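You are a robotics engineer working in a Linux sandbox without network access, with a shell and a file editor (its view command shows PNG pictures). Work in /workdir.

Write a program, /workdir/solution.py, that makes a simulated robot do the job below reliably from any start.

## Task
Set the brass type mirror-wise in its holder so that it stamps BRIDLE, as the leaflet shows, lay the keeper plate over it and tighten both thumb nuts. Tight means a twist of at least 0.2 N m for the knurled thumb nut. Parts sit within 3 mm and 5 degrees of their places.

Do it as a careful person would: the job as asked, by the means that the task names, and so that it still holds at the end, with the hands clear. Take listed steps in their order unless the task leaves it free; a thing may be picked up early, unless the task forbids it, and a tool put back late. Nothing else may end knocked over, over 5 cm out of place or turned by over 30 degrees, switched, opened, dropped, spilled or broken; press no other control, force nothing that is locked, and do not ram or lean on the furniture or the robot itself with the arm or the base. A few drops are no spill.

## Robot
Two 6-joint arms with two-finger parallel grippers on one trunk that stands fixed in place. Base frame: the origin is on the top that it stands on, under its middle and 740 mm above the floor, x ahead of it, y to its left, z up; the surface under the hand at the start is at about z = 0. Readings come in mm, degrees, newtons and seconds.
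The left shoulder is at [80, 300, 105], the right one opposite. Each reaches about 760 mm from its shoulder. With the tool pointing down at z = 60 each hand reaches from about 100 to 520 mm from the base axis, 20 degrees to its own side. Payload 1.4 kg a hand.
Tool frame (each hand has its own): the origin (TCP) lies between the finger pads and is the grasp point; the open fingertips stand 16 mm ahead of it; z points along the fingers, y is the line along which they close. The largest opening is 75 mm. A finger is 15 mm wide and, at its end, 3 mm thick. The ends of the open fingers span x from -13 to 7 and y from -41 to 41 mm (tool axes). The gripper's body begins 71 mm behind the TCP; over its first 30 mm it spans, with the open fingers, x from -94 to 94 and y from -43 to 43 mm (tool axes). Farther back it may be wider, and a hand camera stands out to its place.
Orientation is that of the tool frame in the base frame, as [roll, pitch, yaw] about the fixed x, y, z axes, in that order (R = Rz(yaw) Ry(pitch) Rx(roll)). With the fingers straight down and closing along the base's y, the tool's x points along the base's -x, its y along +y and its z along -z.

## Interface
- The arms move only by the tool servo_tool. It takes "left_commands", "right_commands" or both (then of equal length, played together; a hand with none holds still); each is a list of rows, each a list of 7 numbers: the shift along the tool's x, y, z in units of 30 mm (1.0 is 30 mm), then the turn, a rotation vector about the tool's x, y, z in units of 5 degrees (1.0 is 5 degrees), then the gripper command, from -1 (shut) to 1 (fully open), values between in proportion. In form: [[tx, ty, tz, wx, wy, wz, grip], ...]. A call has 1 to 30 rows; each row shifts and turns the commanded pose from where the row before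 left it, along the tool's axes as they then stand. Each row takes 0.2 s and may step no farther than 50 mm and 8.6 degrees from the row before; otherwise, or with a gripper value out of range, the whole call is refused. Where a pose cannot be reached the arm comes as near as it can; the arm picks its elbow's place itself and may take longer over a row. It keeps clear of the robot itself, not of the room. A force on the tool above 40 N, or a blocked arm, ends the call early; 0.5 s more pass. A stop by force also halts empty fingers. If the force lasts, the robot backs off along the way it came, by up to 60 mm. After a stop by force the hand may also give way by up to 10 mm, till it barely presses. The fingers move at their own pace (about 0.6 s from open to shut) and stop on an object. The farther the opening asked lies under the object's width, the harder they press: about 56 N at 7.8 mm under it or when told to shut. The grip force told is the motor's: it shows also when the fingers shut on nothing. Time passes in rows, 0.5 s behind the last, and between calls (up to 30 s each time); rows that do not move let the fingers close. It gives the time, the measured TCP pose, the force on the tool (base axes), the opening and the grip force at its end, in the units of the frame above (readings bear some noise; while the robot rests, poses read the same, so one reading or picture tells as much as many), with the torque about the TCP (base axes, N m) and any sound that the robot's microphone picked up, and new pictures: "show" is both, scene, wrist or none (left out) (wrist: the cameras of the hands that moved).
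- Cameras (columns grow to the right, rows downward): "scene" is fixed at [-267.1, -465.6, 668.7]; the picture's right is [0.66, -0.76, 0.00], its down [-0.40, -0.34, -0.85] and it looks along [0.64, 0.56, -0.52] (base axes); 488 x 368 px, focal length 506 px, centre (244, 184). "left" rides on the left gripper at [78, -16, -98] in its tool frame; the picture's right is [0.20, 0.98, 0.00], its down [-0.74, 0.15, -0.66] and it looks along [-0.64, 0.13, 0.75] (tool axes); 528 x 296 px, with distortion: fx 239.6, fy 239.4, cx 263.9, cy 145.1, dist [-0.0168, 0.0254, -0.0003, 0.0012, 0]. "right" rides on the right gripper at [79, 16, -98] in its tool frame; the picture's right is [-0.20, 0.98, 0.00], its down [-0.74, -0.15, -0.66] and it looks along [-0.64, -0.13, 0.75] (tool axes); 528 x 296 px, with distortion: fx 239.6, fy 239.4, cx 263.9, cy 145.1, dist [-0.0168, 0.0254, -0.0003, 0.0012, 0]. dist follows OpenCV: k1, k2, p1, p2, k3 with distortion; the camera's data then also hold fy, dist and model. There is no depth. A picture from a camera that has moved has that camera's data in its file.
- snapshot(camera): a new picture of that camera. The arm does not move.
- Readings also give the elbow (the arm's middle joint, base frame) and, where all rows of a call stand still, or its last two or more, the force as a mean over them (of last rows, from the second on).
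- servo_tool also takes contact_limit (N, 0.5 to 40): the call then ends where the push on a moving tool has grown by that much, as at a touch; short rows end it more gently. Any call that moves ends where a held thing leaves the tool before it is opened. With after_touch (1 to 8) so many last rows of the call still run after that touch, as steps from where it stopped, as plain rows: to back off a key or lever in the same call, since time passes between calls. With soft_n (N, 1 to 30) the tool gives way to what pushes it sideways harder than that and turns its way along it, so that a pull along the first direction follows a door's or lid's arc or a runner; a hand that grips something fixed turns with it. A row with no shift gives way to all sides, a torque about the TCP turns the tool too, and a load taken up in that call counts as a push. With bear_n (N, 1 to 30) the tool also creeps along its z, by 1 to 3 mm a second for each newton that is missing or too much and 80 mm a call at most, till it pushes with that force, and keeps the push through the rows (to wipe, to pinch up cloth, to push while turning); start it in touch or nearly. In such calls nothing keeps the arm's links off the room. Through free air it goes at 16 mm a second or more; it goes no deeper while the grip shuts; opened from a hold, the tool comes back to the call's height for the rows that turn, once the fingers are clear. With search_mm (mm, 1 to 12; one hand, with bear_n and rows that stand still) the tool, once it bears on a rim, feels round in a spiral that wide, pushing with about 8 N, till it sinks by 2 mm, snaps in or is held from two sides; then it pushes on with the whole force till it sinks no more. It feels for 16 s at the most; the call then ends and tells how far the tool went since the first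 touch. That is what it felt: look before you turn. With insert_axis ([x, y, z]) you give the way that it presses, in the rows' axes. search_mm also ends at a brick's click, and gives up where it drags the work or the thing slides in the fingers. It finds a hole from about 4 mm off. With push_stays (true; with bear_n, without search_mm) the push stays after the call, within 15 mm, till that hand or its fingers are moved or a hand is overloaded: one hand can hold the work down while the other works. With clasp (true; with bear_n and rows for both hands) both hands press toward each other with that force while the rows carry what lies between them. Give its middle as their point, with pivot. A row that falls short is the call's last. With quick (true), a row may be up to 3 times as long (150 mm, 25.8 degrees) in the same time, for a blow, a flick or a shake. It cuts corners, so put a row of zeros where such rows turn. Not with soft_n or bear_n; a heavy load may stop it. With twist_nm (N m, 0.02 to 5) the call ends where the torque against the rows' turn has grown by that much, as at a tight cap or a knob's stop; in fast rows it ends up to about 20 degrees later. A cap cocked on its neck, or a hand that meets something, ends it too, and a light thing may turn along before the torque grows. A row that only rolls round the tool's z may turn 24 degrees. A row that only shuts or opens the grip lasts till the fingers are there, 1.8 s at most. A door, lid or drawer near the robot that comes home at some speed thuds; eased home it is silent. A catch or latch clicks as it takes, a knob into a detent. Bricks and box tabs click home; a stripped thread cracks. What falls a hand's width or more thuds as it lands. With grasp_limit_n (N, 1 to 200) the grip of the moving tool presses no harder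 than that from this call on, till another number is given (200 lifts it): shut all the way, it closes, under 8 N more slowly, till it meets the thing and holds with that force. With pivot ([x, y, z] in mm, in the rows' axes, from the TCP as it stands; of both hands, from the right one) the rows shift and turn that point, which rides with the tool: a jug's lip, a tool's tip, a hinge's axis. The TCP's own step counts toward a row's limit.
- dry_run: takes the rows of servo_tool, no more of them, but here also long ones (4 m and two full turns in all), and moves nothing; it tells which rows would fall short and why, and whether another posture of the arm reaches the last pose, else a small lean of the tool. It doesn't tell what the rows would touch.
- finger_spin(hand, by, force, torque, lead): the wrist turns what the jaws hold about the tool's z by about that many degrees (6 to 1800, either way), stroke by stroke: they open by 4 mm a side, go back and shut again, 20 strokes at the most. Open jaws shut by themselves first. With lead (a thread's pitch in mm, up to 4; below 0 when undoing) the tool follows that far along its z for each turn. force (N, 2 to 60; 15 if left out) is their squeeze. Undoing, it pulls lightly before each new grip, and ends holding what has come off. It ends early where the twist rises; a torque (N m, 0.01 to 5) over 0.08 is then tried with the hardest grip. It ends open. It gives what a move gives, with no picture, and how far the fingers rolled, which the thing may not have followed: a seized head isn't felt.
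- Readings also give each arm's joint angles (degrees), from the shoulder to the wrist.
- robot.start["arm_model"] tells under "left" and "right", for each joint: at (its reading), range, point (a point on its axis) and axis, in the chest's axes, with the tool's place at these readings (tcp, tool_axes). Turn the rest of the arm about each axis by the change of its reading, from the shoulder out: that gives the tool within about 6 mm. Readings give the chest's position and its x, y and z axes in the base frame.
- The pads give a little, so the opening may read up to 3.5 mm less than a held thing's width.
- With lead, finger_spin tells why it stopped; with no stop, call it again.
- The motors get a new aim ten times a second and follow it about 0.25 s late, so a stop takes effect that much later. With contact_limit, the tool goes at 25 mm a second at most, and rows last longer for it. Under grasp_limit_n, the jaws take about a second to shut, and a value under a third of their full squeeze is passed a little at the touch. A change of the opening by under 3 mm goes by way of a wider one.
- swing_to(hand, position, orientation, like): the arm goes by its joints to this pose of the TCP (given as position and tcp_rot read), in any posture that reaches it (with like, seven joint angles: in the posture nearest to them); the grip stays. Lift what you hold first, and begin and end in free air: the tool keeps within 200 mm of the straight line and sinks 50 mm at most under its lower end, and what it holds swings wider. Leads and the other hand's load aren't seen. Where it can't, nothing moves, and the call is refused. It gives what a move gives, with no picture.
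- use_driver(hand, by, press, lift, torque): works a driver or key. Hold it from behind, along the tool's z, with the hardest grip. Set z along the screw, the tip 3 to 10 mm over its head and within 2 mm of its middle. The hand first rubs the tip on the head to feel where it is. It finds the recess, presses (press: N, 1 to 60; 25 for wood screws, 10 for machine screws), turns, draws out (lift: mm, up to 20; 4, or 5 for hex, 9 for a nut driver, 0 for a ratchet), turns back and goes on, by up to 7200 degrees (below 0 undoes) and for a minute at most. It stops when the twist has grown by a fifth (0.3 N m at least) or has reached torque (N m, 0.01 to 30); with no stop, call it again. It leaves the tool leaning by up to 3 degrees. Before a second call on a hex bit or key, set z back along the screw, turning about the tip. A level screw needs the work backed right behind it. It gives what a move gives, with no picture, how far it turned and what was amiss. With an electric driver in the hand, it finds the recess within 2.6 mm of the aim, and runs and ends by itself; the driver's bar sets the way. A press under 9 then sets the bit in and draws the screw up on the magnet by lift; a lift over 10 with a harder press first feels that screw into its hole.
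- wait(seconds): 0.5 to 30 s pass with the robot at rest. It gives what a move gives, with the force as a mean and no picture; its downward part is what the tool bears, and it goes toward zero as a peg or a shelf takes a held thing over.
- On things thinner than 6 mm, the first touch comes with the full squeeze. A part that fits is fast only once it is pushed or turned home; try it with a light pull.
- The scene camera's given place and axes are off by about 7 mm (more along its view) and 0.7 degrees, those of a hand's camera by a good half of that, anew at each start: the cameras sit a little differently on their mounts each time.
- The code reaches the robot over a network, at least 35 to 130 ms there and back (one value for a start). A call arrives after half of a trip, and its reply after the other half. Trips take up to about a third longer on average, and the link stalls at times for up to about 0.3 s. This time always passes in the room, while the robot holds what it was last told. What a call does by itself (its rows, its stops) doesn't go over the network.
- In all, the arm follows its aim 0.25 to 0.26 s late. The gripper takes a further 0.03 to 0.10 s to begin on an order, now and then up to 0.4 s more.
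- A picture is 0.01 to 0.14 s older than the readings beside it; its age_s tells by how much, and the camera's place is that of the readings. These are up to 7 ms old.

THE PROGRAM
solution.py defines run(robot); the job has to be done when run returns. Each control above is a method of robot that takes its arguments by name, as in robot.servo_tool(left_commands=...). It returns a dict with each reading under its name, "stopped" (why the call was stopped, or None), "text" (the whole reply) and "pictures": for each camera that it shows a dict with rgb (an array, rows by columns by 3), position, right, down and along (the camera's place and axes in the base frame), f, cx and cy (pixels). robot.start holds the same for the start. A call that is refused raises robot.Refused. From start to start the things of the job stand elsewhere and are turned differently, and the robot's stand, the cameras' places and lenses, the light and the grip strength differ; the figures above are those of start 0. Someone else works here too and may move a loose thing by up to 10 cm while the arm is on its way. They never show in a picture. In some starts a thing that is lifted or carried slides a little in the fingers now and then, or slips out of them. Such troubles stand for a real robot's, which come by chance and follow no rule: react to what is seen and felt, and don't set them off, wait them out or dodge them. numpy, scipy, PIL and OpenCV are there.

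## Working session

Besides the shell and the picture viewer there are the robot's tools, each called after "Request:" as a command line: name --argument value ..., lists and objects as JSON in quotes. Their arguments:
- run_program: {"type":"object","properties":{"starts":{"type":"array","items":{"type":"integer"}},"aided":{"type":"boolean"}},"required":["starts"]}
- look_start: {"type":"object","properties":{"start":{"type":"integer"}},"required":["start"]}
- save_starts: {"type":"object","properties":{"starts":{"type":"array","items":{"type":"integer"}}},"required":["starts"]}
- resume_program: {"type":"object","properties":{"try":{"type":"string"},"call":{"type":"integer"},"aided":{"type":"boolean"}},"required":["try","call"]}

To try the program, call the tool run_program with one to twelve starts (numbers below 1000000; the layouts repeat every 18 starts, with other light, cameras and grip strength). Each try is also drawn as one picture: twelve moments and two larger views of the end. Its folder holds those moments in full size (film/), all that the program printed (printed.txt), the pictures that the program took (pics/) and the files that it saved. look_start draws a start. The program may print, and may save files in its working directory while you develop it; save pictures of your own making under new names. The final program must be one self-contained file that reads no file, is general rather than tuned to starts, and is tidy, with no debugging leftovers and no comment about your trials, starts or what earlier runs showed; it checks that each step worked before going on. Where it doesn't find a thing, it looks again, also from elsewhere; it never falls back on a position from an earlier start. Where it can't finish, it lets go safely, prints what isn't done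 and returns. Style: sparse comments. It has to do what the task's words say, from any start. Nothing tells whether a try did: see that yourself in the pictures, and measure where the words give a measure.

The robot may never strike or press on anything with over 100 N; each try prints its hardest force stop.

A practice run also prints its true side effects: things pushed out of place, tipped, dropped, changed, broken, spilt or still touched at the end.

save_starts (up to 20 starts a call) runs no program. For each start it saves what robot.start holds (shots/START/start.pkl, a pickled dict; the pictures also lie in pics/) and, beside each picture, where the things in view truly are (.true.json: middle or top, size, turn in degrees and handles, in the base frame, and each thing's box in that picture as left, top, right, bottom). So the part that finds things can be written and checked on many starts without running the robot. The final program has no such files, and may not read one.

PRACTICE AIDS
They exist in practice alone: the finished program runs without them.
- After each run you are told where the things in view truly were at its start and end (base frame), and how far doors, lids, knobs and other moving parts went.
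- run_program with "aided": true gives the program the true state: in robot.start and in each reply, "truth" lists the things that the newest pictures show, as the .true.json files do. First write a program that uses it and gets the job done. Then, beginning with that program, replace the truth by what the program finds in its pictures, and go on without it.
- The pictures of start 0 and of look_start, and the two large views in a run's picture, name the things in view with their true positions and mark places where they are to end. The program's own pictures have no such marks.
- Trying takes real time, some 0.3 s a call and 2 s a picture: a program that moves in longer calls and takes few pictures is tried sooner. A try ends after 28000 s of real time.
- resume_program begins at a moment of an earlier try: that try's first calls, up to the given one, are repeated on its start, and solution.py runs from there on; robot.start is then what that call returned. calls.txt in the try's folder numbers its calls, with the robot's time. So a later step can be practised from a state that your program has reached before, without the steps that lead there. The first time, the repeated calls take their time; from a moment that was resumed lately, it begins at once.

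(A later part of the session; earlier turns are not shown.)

```bash
cd /workdir; cat src/f_job.py
```

```text
# ---------------------------------------------------------------- finding things

class Scout:
    def __init__(self, robot):
        self.world = World()
        self.arms = [Arm(robot, self.world, side) for side in (1, -1)]
        self.cells = grid(np.arange(120, 590, 25), np.arange(-340, 600, 25), (BOARD + 15,))
        self.unseen, self.bare = np.ones(len(self.cells), bool), np.zeros(len(self.cells), bool)
        for arm in self.arms:
            Sighting(self.world, arm, robot.start['pictures'][arm.name])

    def use(self, arm):
        for other in self.arms:
            if other is not arm:
                other.park()
        return arm

    def look(self, arm):
        sighting = arm.look()
        view = sighting.view
        if sighting.searched:
            seen = arm.in_sight(arm.camera, self.cells, grown(view.mask, 12), 350)
            patch = self.cells[:, None] + np.r_[ring(0, -15, 28, 8)[:, :3], [(0, 0, -15)]]
            wood = sample(view.wood.astype(np.uint8), view.project(carry(inv(arm.camera), patch)))
            self.unseen &= ~seen
            self.bare |= seen & wood.all(1)
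        return sighting

    def look_at(self, points, reach):
        """Takes a picture of as many of the points as one arm can see."""
        options = [(*arm.viewpoint(points, reach), arm) for arm in self.arms]
        seen, q, arm = max(options, key=lambda option: option[0] * (1 if option[2].parked() else 1.3))
        if not seen:
            return None
        self.use(arm).travel(q)
        return self.look(arm)

    def find_holder(self):
        for attempt in range(10):
            if self.world.sure('holder'):
                return
            ahead = shifted(flat(420, 110, BOARD, -90), RANDOM.normal(0, (8 * attempt, 15 * attempt, 0)))
            _, glimpse = self.world.glimpses.pop('holder', (0, ahead))
            self.look_at(carry(glimpse if attempt % 2 else ahead, grid(np.linspace(-140, 140, 9), (-50, 0, 50), (0,))), 380)
        raise Setback('the holder was not found')

    def find_leaflet(self):
        for attempt in range(8):
            if self.world.sure('leaflet'):
                return
            end = self.world.get('holder').pose @ flat(210 if attempt % 2 else -210, 0, 0, 0)
            self.look_at(carry(end, grid(np.linspace(-120, 120, 7), (100, 140, 200), (0,))), 430)
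        raise Setback('the leaflet was not found')

    def hints(self, kind):
        return [spot for what, spot in self.world.hints if what == kind]

    def likely_spots(self, kind):
        world = self.world
        spots = [world.lost[kind]] if kind in world.lost else []
        spots += [thing.centre() for thing in world.things if thing.kind == kind and thing.misses]
        spots += [world.glimpses[kind][1][:3, 3]] if kind in world.glimpses else []
        return [np.r_[spot[:2], BOARD + 15] for spot in spots + self.hints(kind)]

    def examine(self, kind, spot, found):
        """Looks at a spot from two sides for a part that may lie any way up."""
        (span, reach), sightings = (110, 380) if kind == 'plate' else (35, 270), []
        self.world.glimpses.pop(kind, None)
        for _ in range(2):
            sightings.append(self.look_at(spot + grid((-span, 0, span), (-span, 0, span), (-8, 18)), reach))
            near = [hint for hint in self.hints(kind) if norm(hint - spot) < 130]
            if found() or not sightings[-1] or kind == 'block' and not near:
                return
            spot = min(near, key=lambda hint: norm(hint - spot), default=spot)
        sightings[1].salvage(sightings[0], kind, spot)

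    def search(self, what, kind, found):
        """Examines the likely spots and sweeps what is unseen of the table, round after round."""
        world, visited, rounds = self.world, [], 0
        for _ in range(36):
            if found():
                world.lost.pop(kind, None)
                world.glimpses.pop(kind, None)
                world.fallen = None if world.fallen == kind else world.fallen
                return found()
            while world.vacated:
                self.unseen |= norm((self.cells - world.vacated.pop())[:, :2], axis=1) < 125
            self.unseen &= LEAFLET.distance(carry(inv(world.get('leaflet').pose), self.cells)) > 15
            spots = [spot for spot in self.likely_spots(kind) if all(norm(spot - other) > 30 for other in visited)]
            if spots:
                visited.append(spots[0])
                self.examine(kind, spots[0] + RANDOM.normal(0, (12 * rounds, 12 * rounds, 0)), found)
            elif self.unseen.sum() < 5 or not self.look_at(self.cells[self.unseen], 340):
                self.unseen[:], visited, rounds = True, [], rounds + 1
        raise Setback(f'{what} was not found')

    def plate(self):
        return self.search('the plate', 'plate', lambda: self.world.sure('plate'))[0]

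    def nuts(self):
        self.search('a nut', 'nut', lambda: len(self.world.sure('nut')) > 1)
        return self.world.sure('nut')

    def block(self, letter):
        """The block with this letter, or else one that lies with its letter out of sight."""
        return self.search(f'the {letter} block', 'block', lambda: self.world.sure(letter) or self.world.sure('block'))[-1]

    def survey(self):
        for arm in self.arms:
            arm.set_opening(0)
        self.find_holder()
        self.find_leaflet()
        self.search('the board', None, lambda: self.unseen.mean() < .2)
        self.world.lost['plate'] = carry(self.world.get('holder').pose, (0, -110, 0))
        self.plate()


# ---------------------------------------------------------------- handling things

LEANS = (0, 10, -10, 20, -20, 30, -30, 40, -40)


class Grasp:
    """The tool's pose on a part: fingers round its upright axis, leaning about the line along which they close."""

    def __init__(self, yaw, lean, width, depth, cost=0):
        R = rot('z', yaw) @ rot('y', lean) @ DOWN
        T = pose(-R @ (0, 0, 10), R)
        self.pose = raised(T, depth - carry(T, hand_points(20))[:, 2].min())
        self.width, self.cost = width, abs(lean) + cost


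def upright_grasps(thing):
    if thing.name == 'plate':
        return [Grasp(yaw, lean, 46, 3) for yaw in (0, 180) for lean in LEANS[:5]]
    if thing.name == 'nut':
        return [Grasp(yaw, lean, 26, 3) for yaw in range(0, 360, 30) for lean in LEANS]
    return [Grasp(yaw + half, lean, width, depth, cost) for yaw, width, depth, cost in ((0, 22, 14.5, 0), (90, 20, 12.5, 5))
            for half in (0, 180) for lean in LEANS]


def righting_grasps(thing):
    """Grasps from above of a part that lies any way up; those that let it be set down more upright cost less."""
    grips = [(yaw, 26, 6) for yaw in range(0, 180, 30)] if thing.name == 'nut' else [(0, 22, 21.5), (90, 20, 17), (0, 32, 6)]
    up = thing.pose[2, :3]
    for (yaw, width, height), half, lean, lift in itertools.product(grips, (0, 180), range(-175, 180, 7), (0, 3, 6, 9)):
        grasp = Grasp(yaw + half, lean, width, 0)
        _, across, ahead = grasp.pose[:3, :3].T
        steep = np.degrees(np.arccos(np.clip(-up @ ahead, -1, 1)))
        grasp.pose[:3, 3] = (0, 0, height) - 10 * ahead + lift * (up - across * (up @ across))
        grasp.cost = 2 * max(0, abs(lean) - 35) + steep / 2 + 4 * lift + 60 * abs(up @ across) + width - 20
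        if steep < 43 and thing.shape.distance(carry(grasp.pose, hand_points(width + 2))).min() > 0:
            yield grasp


def lies(thing):
    return thing.small and not thing.hand and (thing.name == 'block' or tilt(thing.pose) > 15)


class Handler(Scout):
    setbacks = 0

    def ranked(self, grasps):
        """Each grasp with each arm, the best first; setbacks stir the order, so that a mistake is not repeated."""
        options = [(arm, grasp) for grasp in grasps for arm in self.arms]
        for _, grasp in options:
            grasp.cost += RANDOM.uniform(0, 6 * self.setbacks)
        return sorted(options, key=lambda option: option[1].cost)

    def approach(self, where, grasp):
        """The hand's pose for a grasp, kept near level across the fingers and with their tips off the ground."""
        T = where @ grasp.pose
        slope, axis = np.degrees(np.arcsin(T[2, 1])), np.cross(UP, T[:3, 1])
        T = swung(T, turn(axis / norm(axis) * (slope - np.clip(slope, -15, 15))), carry(T, (0, 0, 10)))
        fingers = hand_points(grasp.width + 18)
        tips = carry(T, fingers[fingers[:, 2] > 0])
        return raised(T, np.clip((self.world.ground(tips) + 2.5 - tips[:, 2]).max(), 0, 6))

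    def can_take(self, arm, thing, where, grasp, room=2.5, margin=5.0):
        T = self.approach(where, grasp)
        return (arm.can_work(T, grasp.width + 18, None, [thing], room, margin)
                and arm.clearance(arm.model.joints(T, margin), grasp.width - 4, None, [thing]) > min(room, 1) - 1)

    @staticmethod
    def can_set(arm, thing, where, grip, width, room, margin):
        """Whether the hand, holding the thing by grip, can set it down there and let go."""
        return arm.can_work(where @ grip, width + 14, carry(inv(grip), thing.shape.points), [thing], room, margin)

    def can_place(self, arm, thing, place, grip, width, room=.5, margin=5.0):
        """The same for its place on the holder, where only the fingers need room."""
        T, skip = place @ grip, [thing] + self.world.all('holder') * (thing.name == 'plate')
        q = arm.model.joints(T, margin)
        return (q is not None and arm.model.joints(arm.above(T, carry(inv(grip), thing.shape.points)), margin) is not None
                and all(arm.clearance(q, width + gap, None, skip) > room for gap in (-4, 8, 2)))

    def nearest_place(self, arm, q, thing, places, grip, width, **limits):
        """The place that takes the least motion from the joints q, with that motion."""
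        goals = [(arm.model.joints(place @ grip, 0), place) for place in places]
        options = sorted(((np.abs(goal - q).max(), place) for goal, place in goals if goal is not None), key=lambda option: option[0])
        return next((option for option in options if self.can_place(arm, thing, option[1], grip, width, **limits)), (None, None))

    def final_grasps(self, thing, places):
        finals = [(arm, grasp) for arm, grasp in self.ranked(upright_grasps(thing))
                  if any(self.can_place(arm, thing, place, grasp.pose, grasp.width) for place in places)]
        if not finals:
            raise Setback(f'no hand can reach the place of {thing.title}')
        return finals

    def free_spots(self, thing, arms):
        """Spots on the bare board, the handiest for these arms first."""
        spots = self.cells[self.bare & (self.world.inland(self.cells) > 45)]
        for other in self.world.things:
            if other is not thing:
                spots = spots[other.shape.distance(carry(inv(other.where()), spots)) > 45]
        for _, hint in self.world.hints:
            spots = spots[norm(spots - hint, axis=1) > 60]
        reaches = np.array([norm(spots - arm_base(arm.side), axis=1) for arm in arms])
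        return spots[np.argsort(np.abs(reaches - 330).max(0) + .25 * norm(spots - thing.centre(), axis=1))]

    def resting_place(self, thing, arm, grip, width):
        """A pose on the bare board: upright if the hand can lean that far, else lying with its top toward the arm."""
        lean, spots = np.degrees(np.arctan2(grip[2, 0], -grip[2, 2])), self.free_spots(thing, [arm])[:60:3]
        topples = 60 if thing.name == 'nut' else 28
        tilts = [max(abs(lean) - most, 0) for most in (40, 30, 15, 0)]
        for angle in dict.fromkeys(90 if topples < angle < 90 else angle for angle in tilts):
            rest = pose(R=turn(-np.sign(lean) * angle * grip[:3, 1]))
            rest = raised(rest, -carry(rest, thing.shape.points)[:, 2].min())
            for spot, yaw in itertools.product(spots, sorted(range(-150, 181, 30), key=abs)):
                where = flat(*spot[:2], BOARD, yaw + azimuth(arm_base(arm.side) - spot) - azimuth(rest[:, 2])) @ rest
                if self.can_set(arm, thing, where, grip, width, 4, 8):
                    return where
        return None

    def waypoints(self, thing, source, finals):
        """Poses on the board from which the thing can be taken to its place, with the cost of that grasp."""
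        for spot in self.free_spots(thing, [source, finals[0][0]])[:60:3]:
            for yaw in range(0, 360, 30) if thing.name != 'nut' else (0,):
                where = flat(*spot[:2], BOARD, yaw)
                cost = next((grasp.cost for arm, grasp in finals[:24] if self.can_take(arm, thing, where, grasp, 6, 12)), None)
                if cost is not None:
                    yield cost, where

    def best_waypoint(self, thing, arm, grip, width, finals):
        options = []
        for cost, where in self.waypoints(thing, arm, finals):
            for yaw in range(0, 360, 30) if thing.name == 'nut' else (0,):
                if self.can_set(arm, thing, where @ flat(0, 0, 0, yaw), grip, width, 8, 8):
                    options.append((cost, where @ flat(0, 0, 0, yaw)))
                    break
            if options and (options[-1][0] <= finals[0][1].cost or len(options) > 8):
                break
        return min(options, key=lambda option: option[0])[1] if options else None

    def choose_grasp(self, thing, places):
        """An arm and a grasp that take the thing to one of the places, or else to a waypoint."""
        def effort(option):
            arm, grasp = option
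            q = arm.model.joints(self.approach(thing.pose, grasp))
            return grasp.cost + self.nearest_place(arm, q, thing, places, grasp.pose, grasp.width)[0] / 10

        finals = self.final_grasps(thing, places)
        for room in (2.5, 1):
            direct = list(itertools.islice(((arm, grasp) for arm, grasp in finals
                                            if self.can_take(arm, thing, thing.pose, grasp, room)), 8))
            if direct:
                return min(direct, key=effort)
        for room, (arm, grasp) in itertools.product((5, 2.5, 1), self.ranked(upright_grasps(thing))):
            if self.can_take(arm, thing, thing.pose, grasp, room):
                if self.best_waypoint(thing, arm, grasp.pose, grasp.width, finals) is not None:
                    return arm, grasp
        return None

    def hover(self, arm, T):
        q = arm.model.joints(arm.above(T, arm.load), 1)
        if q is None:
            raise Setback(f'the {arm.name} arm cannot reach')
        self.use(arm).travel(q)
        self.look(arm)

    def pick(self, thing, arm, grasp):
        """Takes a thing up; tells whether it was still as the grasp was planned."""
        self.use(arm).rise()
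        arm.set_opening(grasp.width + 18, False)
        self.hover(arm, self.approach(thing.pose, grasp))
        if thing not in self.world.things:
            return False
        if thing.seen != self.world.pictures:
            self.world.miss(thing)
        if thing.misses or not self.can_take(arm, thing, thing.pose, grasp, .5, 2):
            return False
        T = self.approach(thing.pose, grasp)
        arm.settle(arm.above(T, None), 2.5, 2)
        if not arm.lower(raised(T, 5)):
            raise Setback(f'something was in the way of {thing.title}')
        arm.settle(T, 1.2, 1.5)
        in_hand = inv(arm.tool) @ thing.pose
        if not arm.grasp(grasp.width):
            arm.set_opening(grasp.width + 18)
            self.world.lose(thing)
            raise Setback(f'{thing.title} was not caught')
        self.world.relocate(thing, self.squared(thing, in_hand, grasp), (1.5, .4, 1.5, .8, 2, .8), hand=arm)
        arm.held, arm.width = thing, grasp.width
        arm.rise()
        return True

    @staticmethod
    def squared(thing, in_hand, grasp):
        """The jaws centre a thing and turn it square to them."""
        R = rot('y', turn_of(in_hand @ grasp.pose)[1]) @ grasp.pose[:3, :3].T
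        return pose(carry(in_hand, thing.shape.centre) * (1, 0, 1) - R @ thing.shape.centre, R)

    def release(self, arm, where, doubt, gap=14):
        thing, arm.held = arm.held, None
        self.world.relocate(thing, where, doubt, self.world.get('holder'))
        arm.set_opening(arm.width + gap)
        arm.rise()

    def set_aside(self, arm, where):
        thing = arm.held
        self.hover(arm, where @ inv(thing.pose))
        if not self.can_set(arm, thing, where, inv(thing.pose), arm.width, 1 if thing.small else -2, 1):
            raise Setback(f'something was in the way of setting {thing.title} down')
        T = where @ inv(thing.pose)
        arm.lower(raised(T, 6))
        arm.settle(raised(T, 4), 3, 1.2)
        arm.lower(raised(arm.tool, carry(where, thing.shape.points)[:, 2].min() - arm.lowest(arm.tool) - 2), 14)
        arm.ease()
        now = thing.where()
        self.release(arm, flat(*now[:2, 3], where[2, 3], heading(now)), resting(2, 3))
        if tilt(where) > 2 or thing.name == 'block':
            self.world.lose(thing)

    def put_down(self, arm):
        thing, grip = arm.held, inv(arm.held.pose)
        homes = [rests.pose @ flat(0, 0, PLATE_REST, yaw) for rests in self.world.all('rests') for yaw in (0, 180)]
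        homes = [home for home in homes if thing.name == 'plate' and self.can_set(arm, thing, home, grip, arm.width, -1.5, 3)]
        where = homes[0] if homes else self.resting_place(thing, arm, grip, arm.width)
        if where is None:
            raise Setback(f'there is no room to set {thing.title} down')
        self.set_aside(arm, where)

    def move_aside(self, thing):
        """Takes a part, whichever way it lies, and sets it down on the bare board."""
        options = self.ranked(righting_grasps(thing) if lies(thing) else upright_grasps(thing))
        for room, (arm, grasp) in itertools.product((3, 1), options):
            if self.can_take(arm, thing, thing.pose, grasp, room):
                if self.resting_place(thing, arm, grasp.pose, grasp.width) is not None:
                    if self.pick(thing, arm, grasp):
                        self.put_down(arm)
                    return
        self.world.lose(thing)
        raise Setback(f'no hand can take {thing.title}')

    def fetch(self, locate, places):
        """Gets a thing into a hand that can set it at one of the places, by way of the board if need be."""
        for _ in range(10):
            thing = locate()
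            choice = None if lies(thing) else self.choose_grasp(thing, places())
            if not choice:
                self.move_aside(thing)
            elif self.pick(thing, *choice):
                arm, grip = thing.hand, inv(thing.pose)
                _, place = self.nearest_place(arm, arm.q, thing, places(), grip, arm.width)
                if place is None:
                    _, place = self.nearest_place(arm, arm.q, thing, places(), grip, arm.width, room=-.7, margin=2)
                if place is not None:
                    return arm, place
                where = self.best_waypoint(thing, arm, grip, arm.width, self.final_grasps(thing, places()))
                if where is None:
                    self.put_down(arm)
                else:
                    self.set_aside(arm, where)
        raise Setback(f'{thing.title} could not be brought to its place')
```

```bash
cd /workdir; cat src/d_world.py
```

```text
# ---------------------------------------------------------------- what is known of the table

FIT_FLOOR = np.diag(np.array([.25, .25, .35, .4, .4, .4]) ** 2)
WORK_AREA, TRAVEL_HEIGHT = ((90, 620), (-380, 620)), 62.0
SLABS = {
    'plate': (PLATE, BOARD + PLATE_REST, 7, [(-110, -68, -19, 19), (68, 110, -19, 19)],
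              [(-110, 110, 32, 44), (-110, 110, -44, -32), (124, 136, -20, 20), (-136, -124, -20, 20), (-50, 50, -5, 5)]),
    'holder': (HOLDER, BOARD, 15, [(-112, -65, -24, 24), (-60, 60, -24, 24), (65, 112, -24, 24)],
               [(-110, 110, 42, 54), (-110, 110, -54, -42), (130, 142, -24, 24), (-142, -130, -24, 24)]),
}
# How a fallen part is sought: its shape, the grid (span, step, rise) and the attitudes tried, and what these leave open.
FALLEN = {
    'block': (PLAIN_BLOCK, (39, 3, 3), attitudes(180, np.arange(0, 180, 22.5)), (2, 2, 2, 9, 9, 9)),
    'nut': (NUT, (60, 3, 4), attitudes(90, (0,)), (2, 2, 2, 9, 9, .1)),
    'plate': (PLATE, (80, 4, 6), attitudes(0, range(-180, 0, 3)), (5, 3, 4, 7, 3, 2)),
}
SALVAGED = np.array([2, 2, 1.5, 1.5, 1.5, 2])


def resting(shift, angle):
    return np.array([shift, shift, .3, .2, .2, angle])


class Thing:
    """While an arm holds it, its pose is in that arm's tool frame."""

    def __init__(self, name, shape, where, slot):
        self.name, self.shape, self.pose, self.slot = name, shape, where, slot
        self.hand, self.seen, self.misses = None, -1, 0
        self.kind, self.title = ('block', f'the {name} block') if name in LETTERS else (name, f'the {name}')
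        self.small = norm(shape.hi - shape.lo) < 100

    def where(self):
        return self.hand.tool @ self.pose if self.hand else self.pose

    def centre(self):
        return carry(self.where(), self.shape.centre)


class World:
    def __init__(self):
        self.arms, self.things, self.cov = [], [], np.zeros((0, 0))
        self.hints, self.vacated, self.glimpses, self.lost, self.fallen = [], [], {}, {}, None
        self.pictures, self.last_eye = 0, np.zeros(3)

    def extend(self, doubt):
        n = len(self.cov)
        self.cov = np.pad(self.cov, (0, len(doubt)))
        slot = np.arange(n, n + len(doubt))
        self.cov[slot, slot] = doubt ** 2
        return slot

    def add(self, name, shape, where, doubt, anchor=None):
        thing = Thing(name, shape, where, self.extend(np.zeros(6)))
        self.relocate(thing, where, doubt, anchor or self.get('holder'))
        self.things.append(thing)
        return thing

    def all(self, name):
        return [thing for thing in self.things if thing.name == name]

    def get(self, name):
        return next(iter(self.all(name)), None)

    def sure(self, name):
        return [thing for thing in self.all(name) if not thing.misses]

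    def forget(self, thing):
        self.things.remove(thing)
        if thing.slot[-1] == len(self.cov) - 1:
            self.cov = self.cov[:-6, :-6]

    def lose(self, thing):
        self.lost[thing.kind] = thing.centre()
        self.vacated.append(thing.centre())
        self.forget(thing)

    def miss(self, thing):
        thing.misses += 1
        self.vacated.append(thing.centre())
        if thing.misses > 1 and thing.small:
            self.lose(thing)

    def standing(self):
        return [thing for thing in self.things if not thing.hand and not thing.misses]

    def collides(self, shape, where, skip=None):
        points = carry(where, np.r_[shape.points, shape.boxes.mean(1)])
        return (points[:, 2] < self.ground(points) - 4).mean() > .1 or any(
            other.shape.distance(carry(inv(other.pose), points)).min() < -3 for other in self.standing() if other is not skip)

    def ceiling(self):
        """The height at which the fingers pass over everything; what has fallen may have landed on something."""
        tops = [thing.centre()[2] + 26 for thing in self.things if thing.small and not thing.hand]
        return max(TRAVEL_HEIGHT + (35 if self.fallen else 0), 0, *tops)

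    def inland(self, spots):
        """How far spots lie inside the edge of the work board, to which the holder is fixed."""
        return (BOARD_SIZE - np.abs(carry(inv(self.get('holder').pose), spots)[..., :2] - BOARD_CENTRE)).min(-1)

    def ground(self, spots):
        return BOARD * (self.inland(spots) > 0)

    def doubt_at(self, spot, shift, angle):
        """Near the board's edge a thing may stand on the board or on the table."""
        return resting(shift, angle) + (abs(self.inland(spot)) < 50) * np.array([3, 3, 6, 0, 0, 0])

    def hint(self, kind, spot):
        if all(norm(spot - other) > 25 for _, other in self.hints):
            self.hints.append((kind, spot))

    def adopt(self, thing):
        """A newly found thing takes the place of the hints at it and of its former self."""
        self.hints = [hint for hint in self.hints if thing.shape.distance(carry(inv(thing.pose), [hint[1]]))[0] > 18]
        alike = self.all(thing.name)
        if len(alike) > (2 if thing.name in ('nut', 'block') else 1):
            former = max(alike[:-1], key=lambda other: (other.misses, -other.seen))
            for rider in self.riders(former):
                self.relocate(rider, thing.pose @ inv(former.pose) @ rider.pose, resting(2, 1), thing)
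            self.forget(former)

    def riders(self, thing):
        return [other for other in self.things if thing.name == 'holder' and other.name != 'holder' and not other.hand
                and (np.abs(carry(inv(thing.pose), other.centre())[:2]) < thing.shape.hi[:2]).all()]

    def loosen(self, thing, doubt):
        slopes = np.zeros((len(self.cov), 6))
        for each in [thing] + self.riders(thing):
            slopes[each.slot] = adjoint(pose(thing.pose[:3, 3] - each.pose[:3, 3]))
        self.cov += slopes * np.square(doubt) @ slopes.T

    def relocate(self, thing, where, doubt, anchor=None, hand=None):
        """The doubt is reckoned from the thing that serves as an anchor, or from the hand."""
        self.cov[thing.slot, :] = self.cov[:, thing.slot] = 0
        if anchor:
            slopes = adjoint(pose(anchor.pose[:3, 3] - where[:3, 3]))
            self.cov[thing.slot, :] = slopes @ self.cov[anchor.slot, :]
            self.cov[:, thing.slot] = self.cov[:, anchor.slot] @ slopes.T
        self.cov[thing.slot, thing.slot] += np.square(doubt)
        thing.pose, thing.hand, thing.misses = where, hand, 0

    def travelled(self, arm, angle):
        """The local play of an arm is forgotten as its joints move."""
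        kept, slot = np.exp(-angle / 25), arm.slot[PLAY]
        change = np.zeros(len(arm.slot))
        change[PLAY] = (kept - 1) * arm.model.errors[PLAY]
        arm.model = arm.model.changed(change)
        self.cov[slot, :] *= kept
        self.cov[:, slot] *= kept
        self.cov[slot, slot] += (1 - kept ** 2) * ARM_DOUBT[PLAY] ** 2

    def expect(self, arm, thing, slopes):
        """A thing's pose in the camera and its slopes over the state; without a thing, the hand's own."""
        H = np.zeros((6, len(self.cov)))
        if thing is None or thing.hand:
            M = inv(arm.model.mount) @ (thing.pose if thing else np.eye(4))
            H[:, arm.slot[MOUNT]] = -adjoint(inv(M))
        else:
            M = inv(arm.camera) @ thing.pose
            H[:, arm.slot] = -adjoint(inv(M)) @ slopes
        if thing:
            H[:, thing.slot] = np.kron(np.eye(2), thing.pose[:3, :3].T)
        return M, H

    def absorb(self, arm, thing, fit, slopes, floor):
        noise, total = 2 * np.eye(6) + fit.A @ floor @ fit.A.T, np.zeros(len(self.cov))
        for _ in range(2):
            M, H = self.expect(arm, thing, slopes)
            H = fit.A @ H
            gain = np.linalg.solve(H @ self.cov @ H.T + noise, H @ self.cov).T
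            step = gain @ (fit.b - fit.A @ twist_of(inv(fit.M) @ M) + H @ total) - total
            total += step
            for each in self.arms:
                each.model = each.model.changed(step[each.slot])
            for each in self.things:
                d = step[each.slot]
                each.pose = pose(each.pose[:3, 3] + d[:3], turn(d[3:]) @ each.pose[:3, :3])
        self.cov -= gain @ H @ self.cov
        self.cov = (self.cov + self.cov.T) / 2


class Sighting:
    """One picture taken in: known things are followed, and what they leave unexplained is searched."""

    def __init__(self, world, arm, picture):
        self.world, self.arm, self.view, self.colour = world, arm, View(picture), {}
        self.slopes = arm.model.camera_slopes(arm.q)
        world.pictures, world.last_eye = world.pictures + 1, arm.camera[:3, 3]
        if arm.finger_fits < 3 and arm.opening > 35 and not arm.held:
            self.fit_fingers()
        self.view.mask = self.view.hand_mask(arm.model.mount, arm.opening, 3 if arm.finger_fits else 20)
        for thing in sorted(world.things, key=self.rank):
            if thing.hand in (None, arm):
                self.follow(thing)
        for name in SLABS:
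            if not world.sure(name):
                self.find_slab(name)
        if world.get('holder') and not world.sure('leaflet'):
            self.find_leaflet()
        self.searched = bool(world.get('holder') and world.get('leaflet'))
        if self.searched:
            world.hints = [hint for hint in world.hints if not arm.in_sight(arm.camera, hint[1][None], self.view.mask, 360)]
            self.find_blocks()
            self.find_nuts()
        self.camera = arm.camera
        for block in world.sure('block'):
            if block.seen == world.pictures and not block.hand:
                self.identify(block)
        arm.sightings += any(thing.seen == world.pictures for thing in world.things)

    def rank(self, thing):
        return not thing.hand, thing.name != 'holder', thing.name == 'leaflet', norm(thing.centre() - self.arm.camera[:3, 3])

    def relative(self, thing):
        return self.world.expect(self.arm, thing, self.slopes)[0]

    def blockers(self, thing):
        return [(other.shape, self.relative(other)) for other in self.world.things
                if other is not thing and other.name != 'leaflet' and other.hand in (None, self.arm)
                and not other.misses and self.may_hide(other, thing, self.arm.camera[:3, 3])]

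    def fit(self, thing, slack=(0,) * 6):
        M, H = self.world.expect(self.arm, thing, self.slopes)
        cov = H @ self.world.cov @ H.T + (H[:, thing.slot] * np.square(slack)) @ H[:, thing.slot].T + FIT_FLOOR
        return Fit(self.view, thing.shape, M, cov, self.blockers(thing)).best()

    @staticmethod
    def may_hide(near, far, eye):
        a, b = near.centre() - eye, far.centre() - eye
        size_a, size_b = (norm(thing.shape.hi - thing.shape.lo) / 2 for thing in (near, far))
        return norm(a) - size_a < norm(b) + size_b and norm(a / norm(a) - b / norm(b)) < size_a / norm(a) + size_b / norm(b)

    def accept(self, thing, fit):
        """A long part whose ends do not match tells nothing of its place along its length."""
        lengthwise = np.diag([100. * (thing.shape.long and fit.ends < .3), 0, 0, 0, 0, 0]) ** 2
        if thing.shape.long and fit.surprise > 60:
            self.world.loosen(thing, np.r_[np.abs(thing.pose[:3, :3] @ twist_of(inv(fit.prior) @ fit.M)[:3]), 0, 0, 0])
        self.world.absorb(self.arm, thing, fit, self.slopes, FIT_FLOOR + lengthwise)
        thing.seen, thing.misses = self.world.pictures, 0

    def fit_fingers(self):
        M, H = self.world.expect(self.arm, None, self.slopes)
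        cov, view = H @ self.world.cov @ H.T, self.view
        plain, view.image = view.image, np.log(view.image) / 2
        fit = Fit(view, finger_shape(self.arm.opening), M, cov).best(3)
        view.image, view.tensors = plain, {}
        if fit.support > .6:
            self.world.absorb(self.arm, None, fit, self.slopes, FIT_FLOOR / 2)
            self.arm.finger_fits += 1

    def exposure(self, thing):
        """The share of a thing that should be in sight."""
        points = carry(self.relative(thing), thing.shape.points)
        seen = self.view.sees(points, self.view.mask) & (norm(points, axis=1) < (380 if thing.small else 480))
        for shape, N in self.blockers(thing):
            seen &= ~shape.hides(carry(inv(N), points), inv(N)[:3, 3], 0)
        return seen.mean()

    def credible(self, thing, fit, new=False):
        """A clearly read letter makes up for faint edges, such as those between blocks in a row."""
        needed = .62 if new else .55 if thing.small else .45
        if fit.count < 25 or new and thing.shape.long and fit.ends < .3:
            return False
        if thing.name == 'nut' and not thing.hand and not self.nut_colours(fit.M, .5 if new else .85):
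            return False
        if thing.name in LETTERS and not thing.hand:
            scores = read_letter(self.view, fit.M)
            if not scores:
                return not new and fit.support > needed
            own, rival = scores[thing.name, 0], max(score for (letter, _), score in scores.items() if letter != thing.name)
            if own < (max(.78, rival + .08) if new else max(.5, rival - .05)):
                return False
            needed -= .22 * (own > max(.85, rival + .08))
        return fit.support > needed

    def follow(self, thing):
        exposure = self.exposure(thing)
        if exposure < (.12 if not thing.small else .2 if thing.hand else .35):
            return
        fit = self.fit(thing)
        if not self.credible(thing, fit) or fit.support < .7 and thing.small:
            slack = (5, 1, 5, 1.5, 12, 1.5) if thing.hand else resting(6, 10 if thing.small else 2)
            wider = self.fit(thing, slack)
            if wider.support > max(fit.support + .1, .5 if thing.hand else .6) and self.credible(thing, wider):
                self.world.loosen(thing, slack)
                fit = wider
        if self.credible(thing, fit):
            self.accept(thing, fit)
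        elif not (thing.hand or self.world.fallen):
            if exposure > .75 and norm(fit.prior[:3, 3]) < 300 if thing.small else exposure > .4:
                self.world.miss(thing)

    def try_new(self, name, shape, where, doubt):
        """Adds a thing if the picture bears it out. Its place comes from this picture, so it says nothing of the arm."""
        thing = self.world.add(name, shape, where, doubt)
        fit = self.fit(thing)
        if self.credible(thing, fit, True) and not (thing.small and self.world.collides(shape, where, thing)):
            self.world.cov[thing.slot, thing.slot] += np.square([50, 50, 0, 0, 0, 6 * doubt[5]])
            self.accept(thing, fit)
            self.world.adopt(thing)
            return thing
        self.world.forget(thing)

    def covered(self, things, margin):
        mask = self.view.mask.copy()
        for thing in things:
            if thing.hand in (None, self.arm) and not thing.misses:
                mask |= self.view.silhouette(thing.shape, self.relative(thing))
        return grown(mask, margin) > 0

    def find_slab(self, name):
        shape, foot, height, inside, outside = SLABS[name]
        known = self.covered(self.world.things, 2)
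        score, where = find_slab(self.view, self.arm.camera, known, foot + height, inside, outside, range(-180, 0, 4))
        moved = name == 'plate' and self.world.get('rests')
        found = score > .72 and not moved and self.try_new(name, shape, raised(where, -height), resting(12, 4))
        if found and name == 'plate':
            self.world.add('rests', RESTS, raised(found.pose, -PLATE_REST), resting(3, 1), found)
        if not found and score > self.world.glimpses.get(name, (.45,))[0]:
            self.world.glimpses[name] = score, where

    def find_leaflet(self):
        for end in (1, -1):
            def mirrored(patches):
                return [(*sorted((end * x0, end * x1)), y0, y1) for x0, x1, y0, y1 in patches]
            score, corner = find_slab(self.view, self.arm.camera, self.view.mask, BOARD + 2,
                                      mirrored([(-30, -4, 3, 14), (-130, -60, 3, 14), (-110, -50, 70, 100)]),
                                      mirrored([(-110, 0, -18, -4), (8, 34, -4, 10)]), range(-130, -49, 4))
            if score > .8:
                where = raised(corner, -1) @ pose((-210 * end, 0, 0), rot('x', LEAFLET_LEAN))
                behind_holder = abs((inv(self.world.get('holder').pose) @ where)[0, 3]) < 70
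                if behind_holder and self.try_new('leaflet', LEAFLET, where, np.array([8, 8, .5, .3, .5, 3])):
                    return

    def on_level(self, uv, height):
        way = self.arm.camera[:3, :3] @ self.view.ray(uv)
        return self.arm.camera[:3, 3] + way * (height - self.arm.camera[2, 3]) / min(way[2], -1e-3)

    def spots(self, mask, height):
        """Blobs of a mask: each with its spot at that height over the ground and its size in square millimetres."""
        for blob, area, centre in blobs(mask, 30):
            spot = self.on_level(centre, self.world.ground(self.on_level(centre, BOARD + height)) + height)
            distance = norm(spot - self.arm.camera[:3, 3])
            if distance < 430 and all(lo < v < hi for v, (lo, hi) in zip(spot, WORK_AREA)):
                yield blob, spot, area * (distance / self.view.f[0]) ** 2 / norm(self.view.ray(centre)) ** 3

    def find_blocks(self):
        def known():
            return self.covered([thing for thing in self.world.things if thing.kind in ('block', 'leaflet')], 3)

        self.colour['block'] = self.view.brass & ~known()
        brass = cv2.morphologyEx(self.colour['block'].astype(np.uint8), cv2.MORPH_CLOSE, np.ones((5, 5)))
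        for blob, spot, size in self.spots(brass, 15):
            if size < 60 or known()[blob].mean() > .7:
                continue
            higher = self.on_level(self.view.project(carry(inv(self.arm.camera), spot)), spot[2] + POCKET_FLOOR + 8)
            in_pocket = (np.abs(carry(inv(self.world.get('holder').pose), higher)[:2]) < (65, 22)).all()
            found = in_pocket and self.find_upright(raised(pose(higher), -23)) or self.find_upright(raised(pose(spot), -15))
            if not found and size > 150:
                self.world.hint('block', spot)

    def find_upright(self, where, **limits):
        camera, doubt = self.arm.camera, self.world.doubt_at(where[:3, 3], 2, 5)
        for score, letter, M in find_letter(self.view, inv(camera) @ where, **limits)[:2]:
            if score > .65 and self.may_be(letter) and self.try_new(letter, BLOCKS[letter], camera @ M, doubt):
                return True
        return False

    def may_be(self, letter):
        return not any(block.hand or block.seen == self.world.pictures for block in self.world.all(letter))

    def nut_colours(self, M, darker_than):
        uv = self.view.project(carry(M, ring(0, 11.5, 8.5, 16)[:, :3]))[None]
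        return np.mean((sample(self.view.shade, uv) < darker_than) & (sample(self.view.grey.astype(np.uint8), uv) > 0)) > .7

    def find_nuts(self):
        small = self.covered([thing for thing in self.world.things if thing.small or thing.name == 'leaflet'], 0)
        self.colour['nut'], self.colour['plate'] = self.view.grey & (self.view.shade < .85) & ~small, self.view.grey
        dark = (self.view.grey & (self.view.shade < .45) & ~self.covered(self.world.things, 4)).astype(np.uint8)
        for blob, spot, size in self.spots(cv2.morphologyEx(dark, cv2.MORPH_OPEN, np.ones((3, 3))), 7):
            if 120 < size < 1000 and len(self.world.sure('nut')) < 2:
                around = grown(blob.astype(np.uint8), 8) > grown(blob.astype(np.uint8), 4)
                found = self.try_new('nut', NUT, flat(*spot[:2], spot[2] - 7, 0), self.world.doubt_at(spot, 4, .1))
                if not found and self.view.wood[around].mean() > .5:
                    self.world.hint('nut', spot)

    def share_of(self, kind, points):
        """How much of the picture round each point has the colour of such a part."""
        uv = self.view.project(carry(inv(self.camera), points))
        return sample(cv2.GaussianBlur(self.colour[kind].astype(np.float32), (0, 0), 7 if kind == 'nut' else 12), uv[None])[0]

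    def salvage(self, earlier, kind, spot):
        """Searches this picture and an earlier one for a part that may lie any way up and on anything."""
        world, both, (shape, (span, step, rise), turns, doubt) = self.world, (earlier, self), FALLEN[kind]
        centres = grid(*(np.arange(c - span, c + span, step) for c in spot[:2]), np.arange(5, 72, rise))
        shares = np.min([each.share_of(kind, centres) for each in both], 0)
        likeliest = np.argsort(-shares)[:2000 if kind == 'block' else 15000]
        centres = centres[likeliest[shares[likeliest] > (.6 if kind == 'nut' else .08)]]
        if not len(centres):
            return
        blockers = [(thing.shape, thing.pose) for thing in world.standing() if norm(thing.centre() - spot) < 200]
        stereo, options = Stereo([each.view for each in both], [each.camera for each in both], shape, blockers, doubt), []
        for support, where in stereo.candidates(centres, turns):
            match = np.mean([brass_match(each.view, inv(each.camera) @ where, each.colour[kind]) for each in both]
                            ) if kind == 'block' else 1
            if support > .6 and support + match / 2 > .88 and not world.collides(shape, where):
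                options.append((support + match / 2, where))
        if not options:
            return
        where = max(options, key=lambda option: option[0])[1]
        if kind == 'nut' and tilt(where) < 15:
            where = flat(*(carry(where, shape.centre) - shape.centre), 0)
        thing = world.add(kind, shape, where, SALVAGED)
        world.adopt(thing)
        if kind == 'block' and not self.identify(thing):
            earlier.identify(thing)

    def identify(self, block):
        """Gives a block its letter if that can be read."""
        scores = read_letter(self.view, inv(self.camera) @ block.pose)
        for (letter, spin), score in scores.items():
            if score > max(.7, *(other + .08 for (rival, _), other in scores.items() if rival != letter)) and self.may_be(letter):
                self.world.forget(block)
                self.world.adopt(self.world.add(letter, BLOCKS[letter], block.pose @ flat(0, 0, 0, spin), SALVAGED))
                return True
        return False
```

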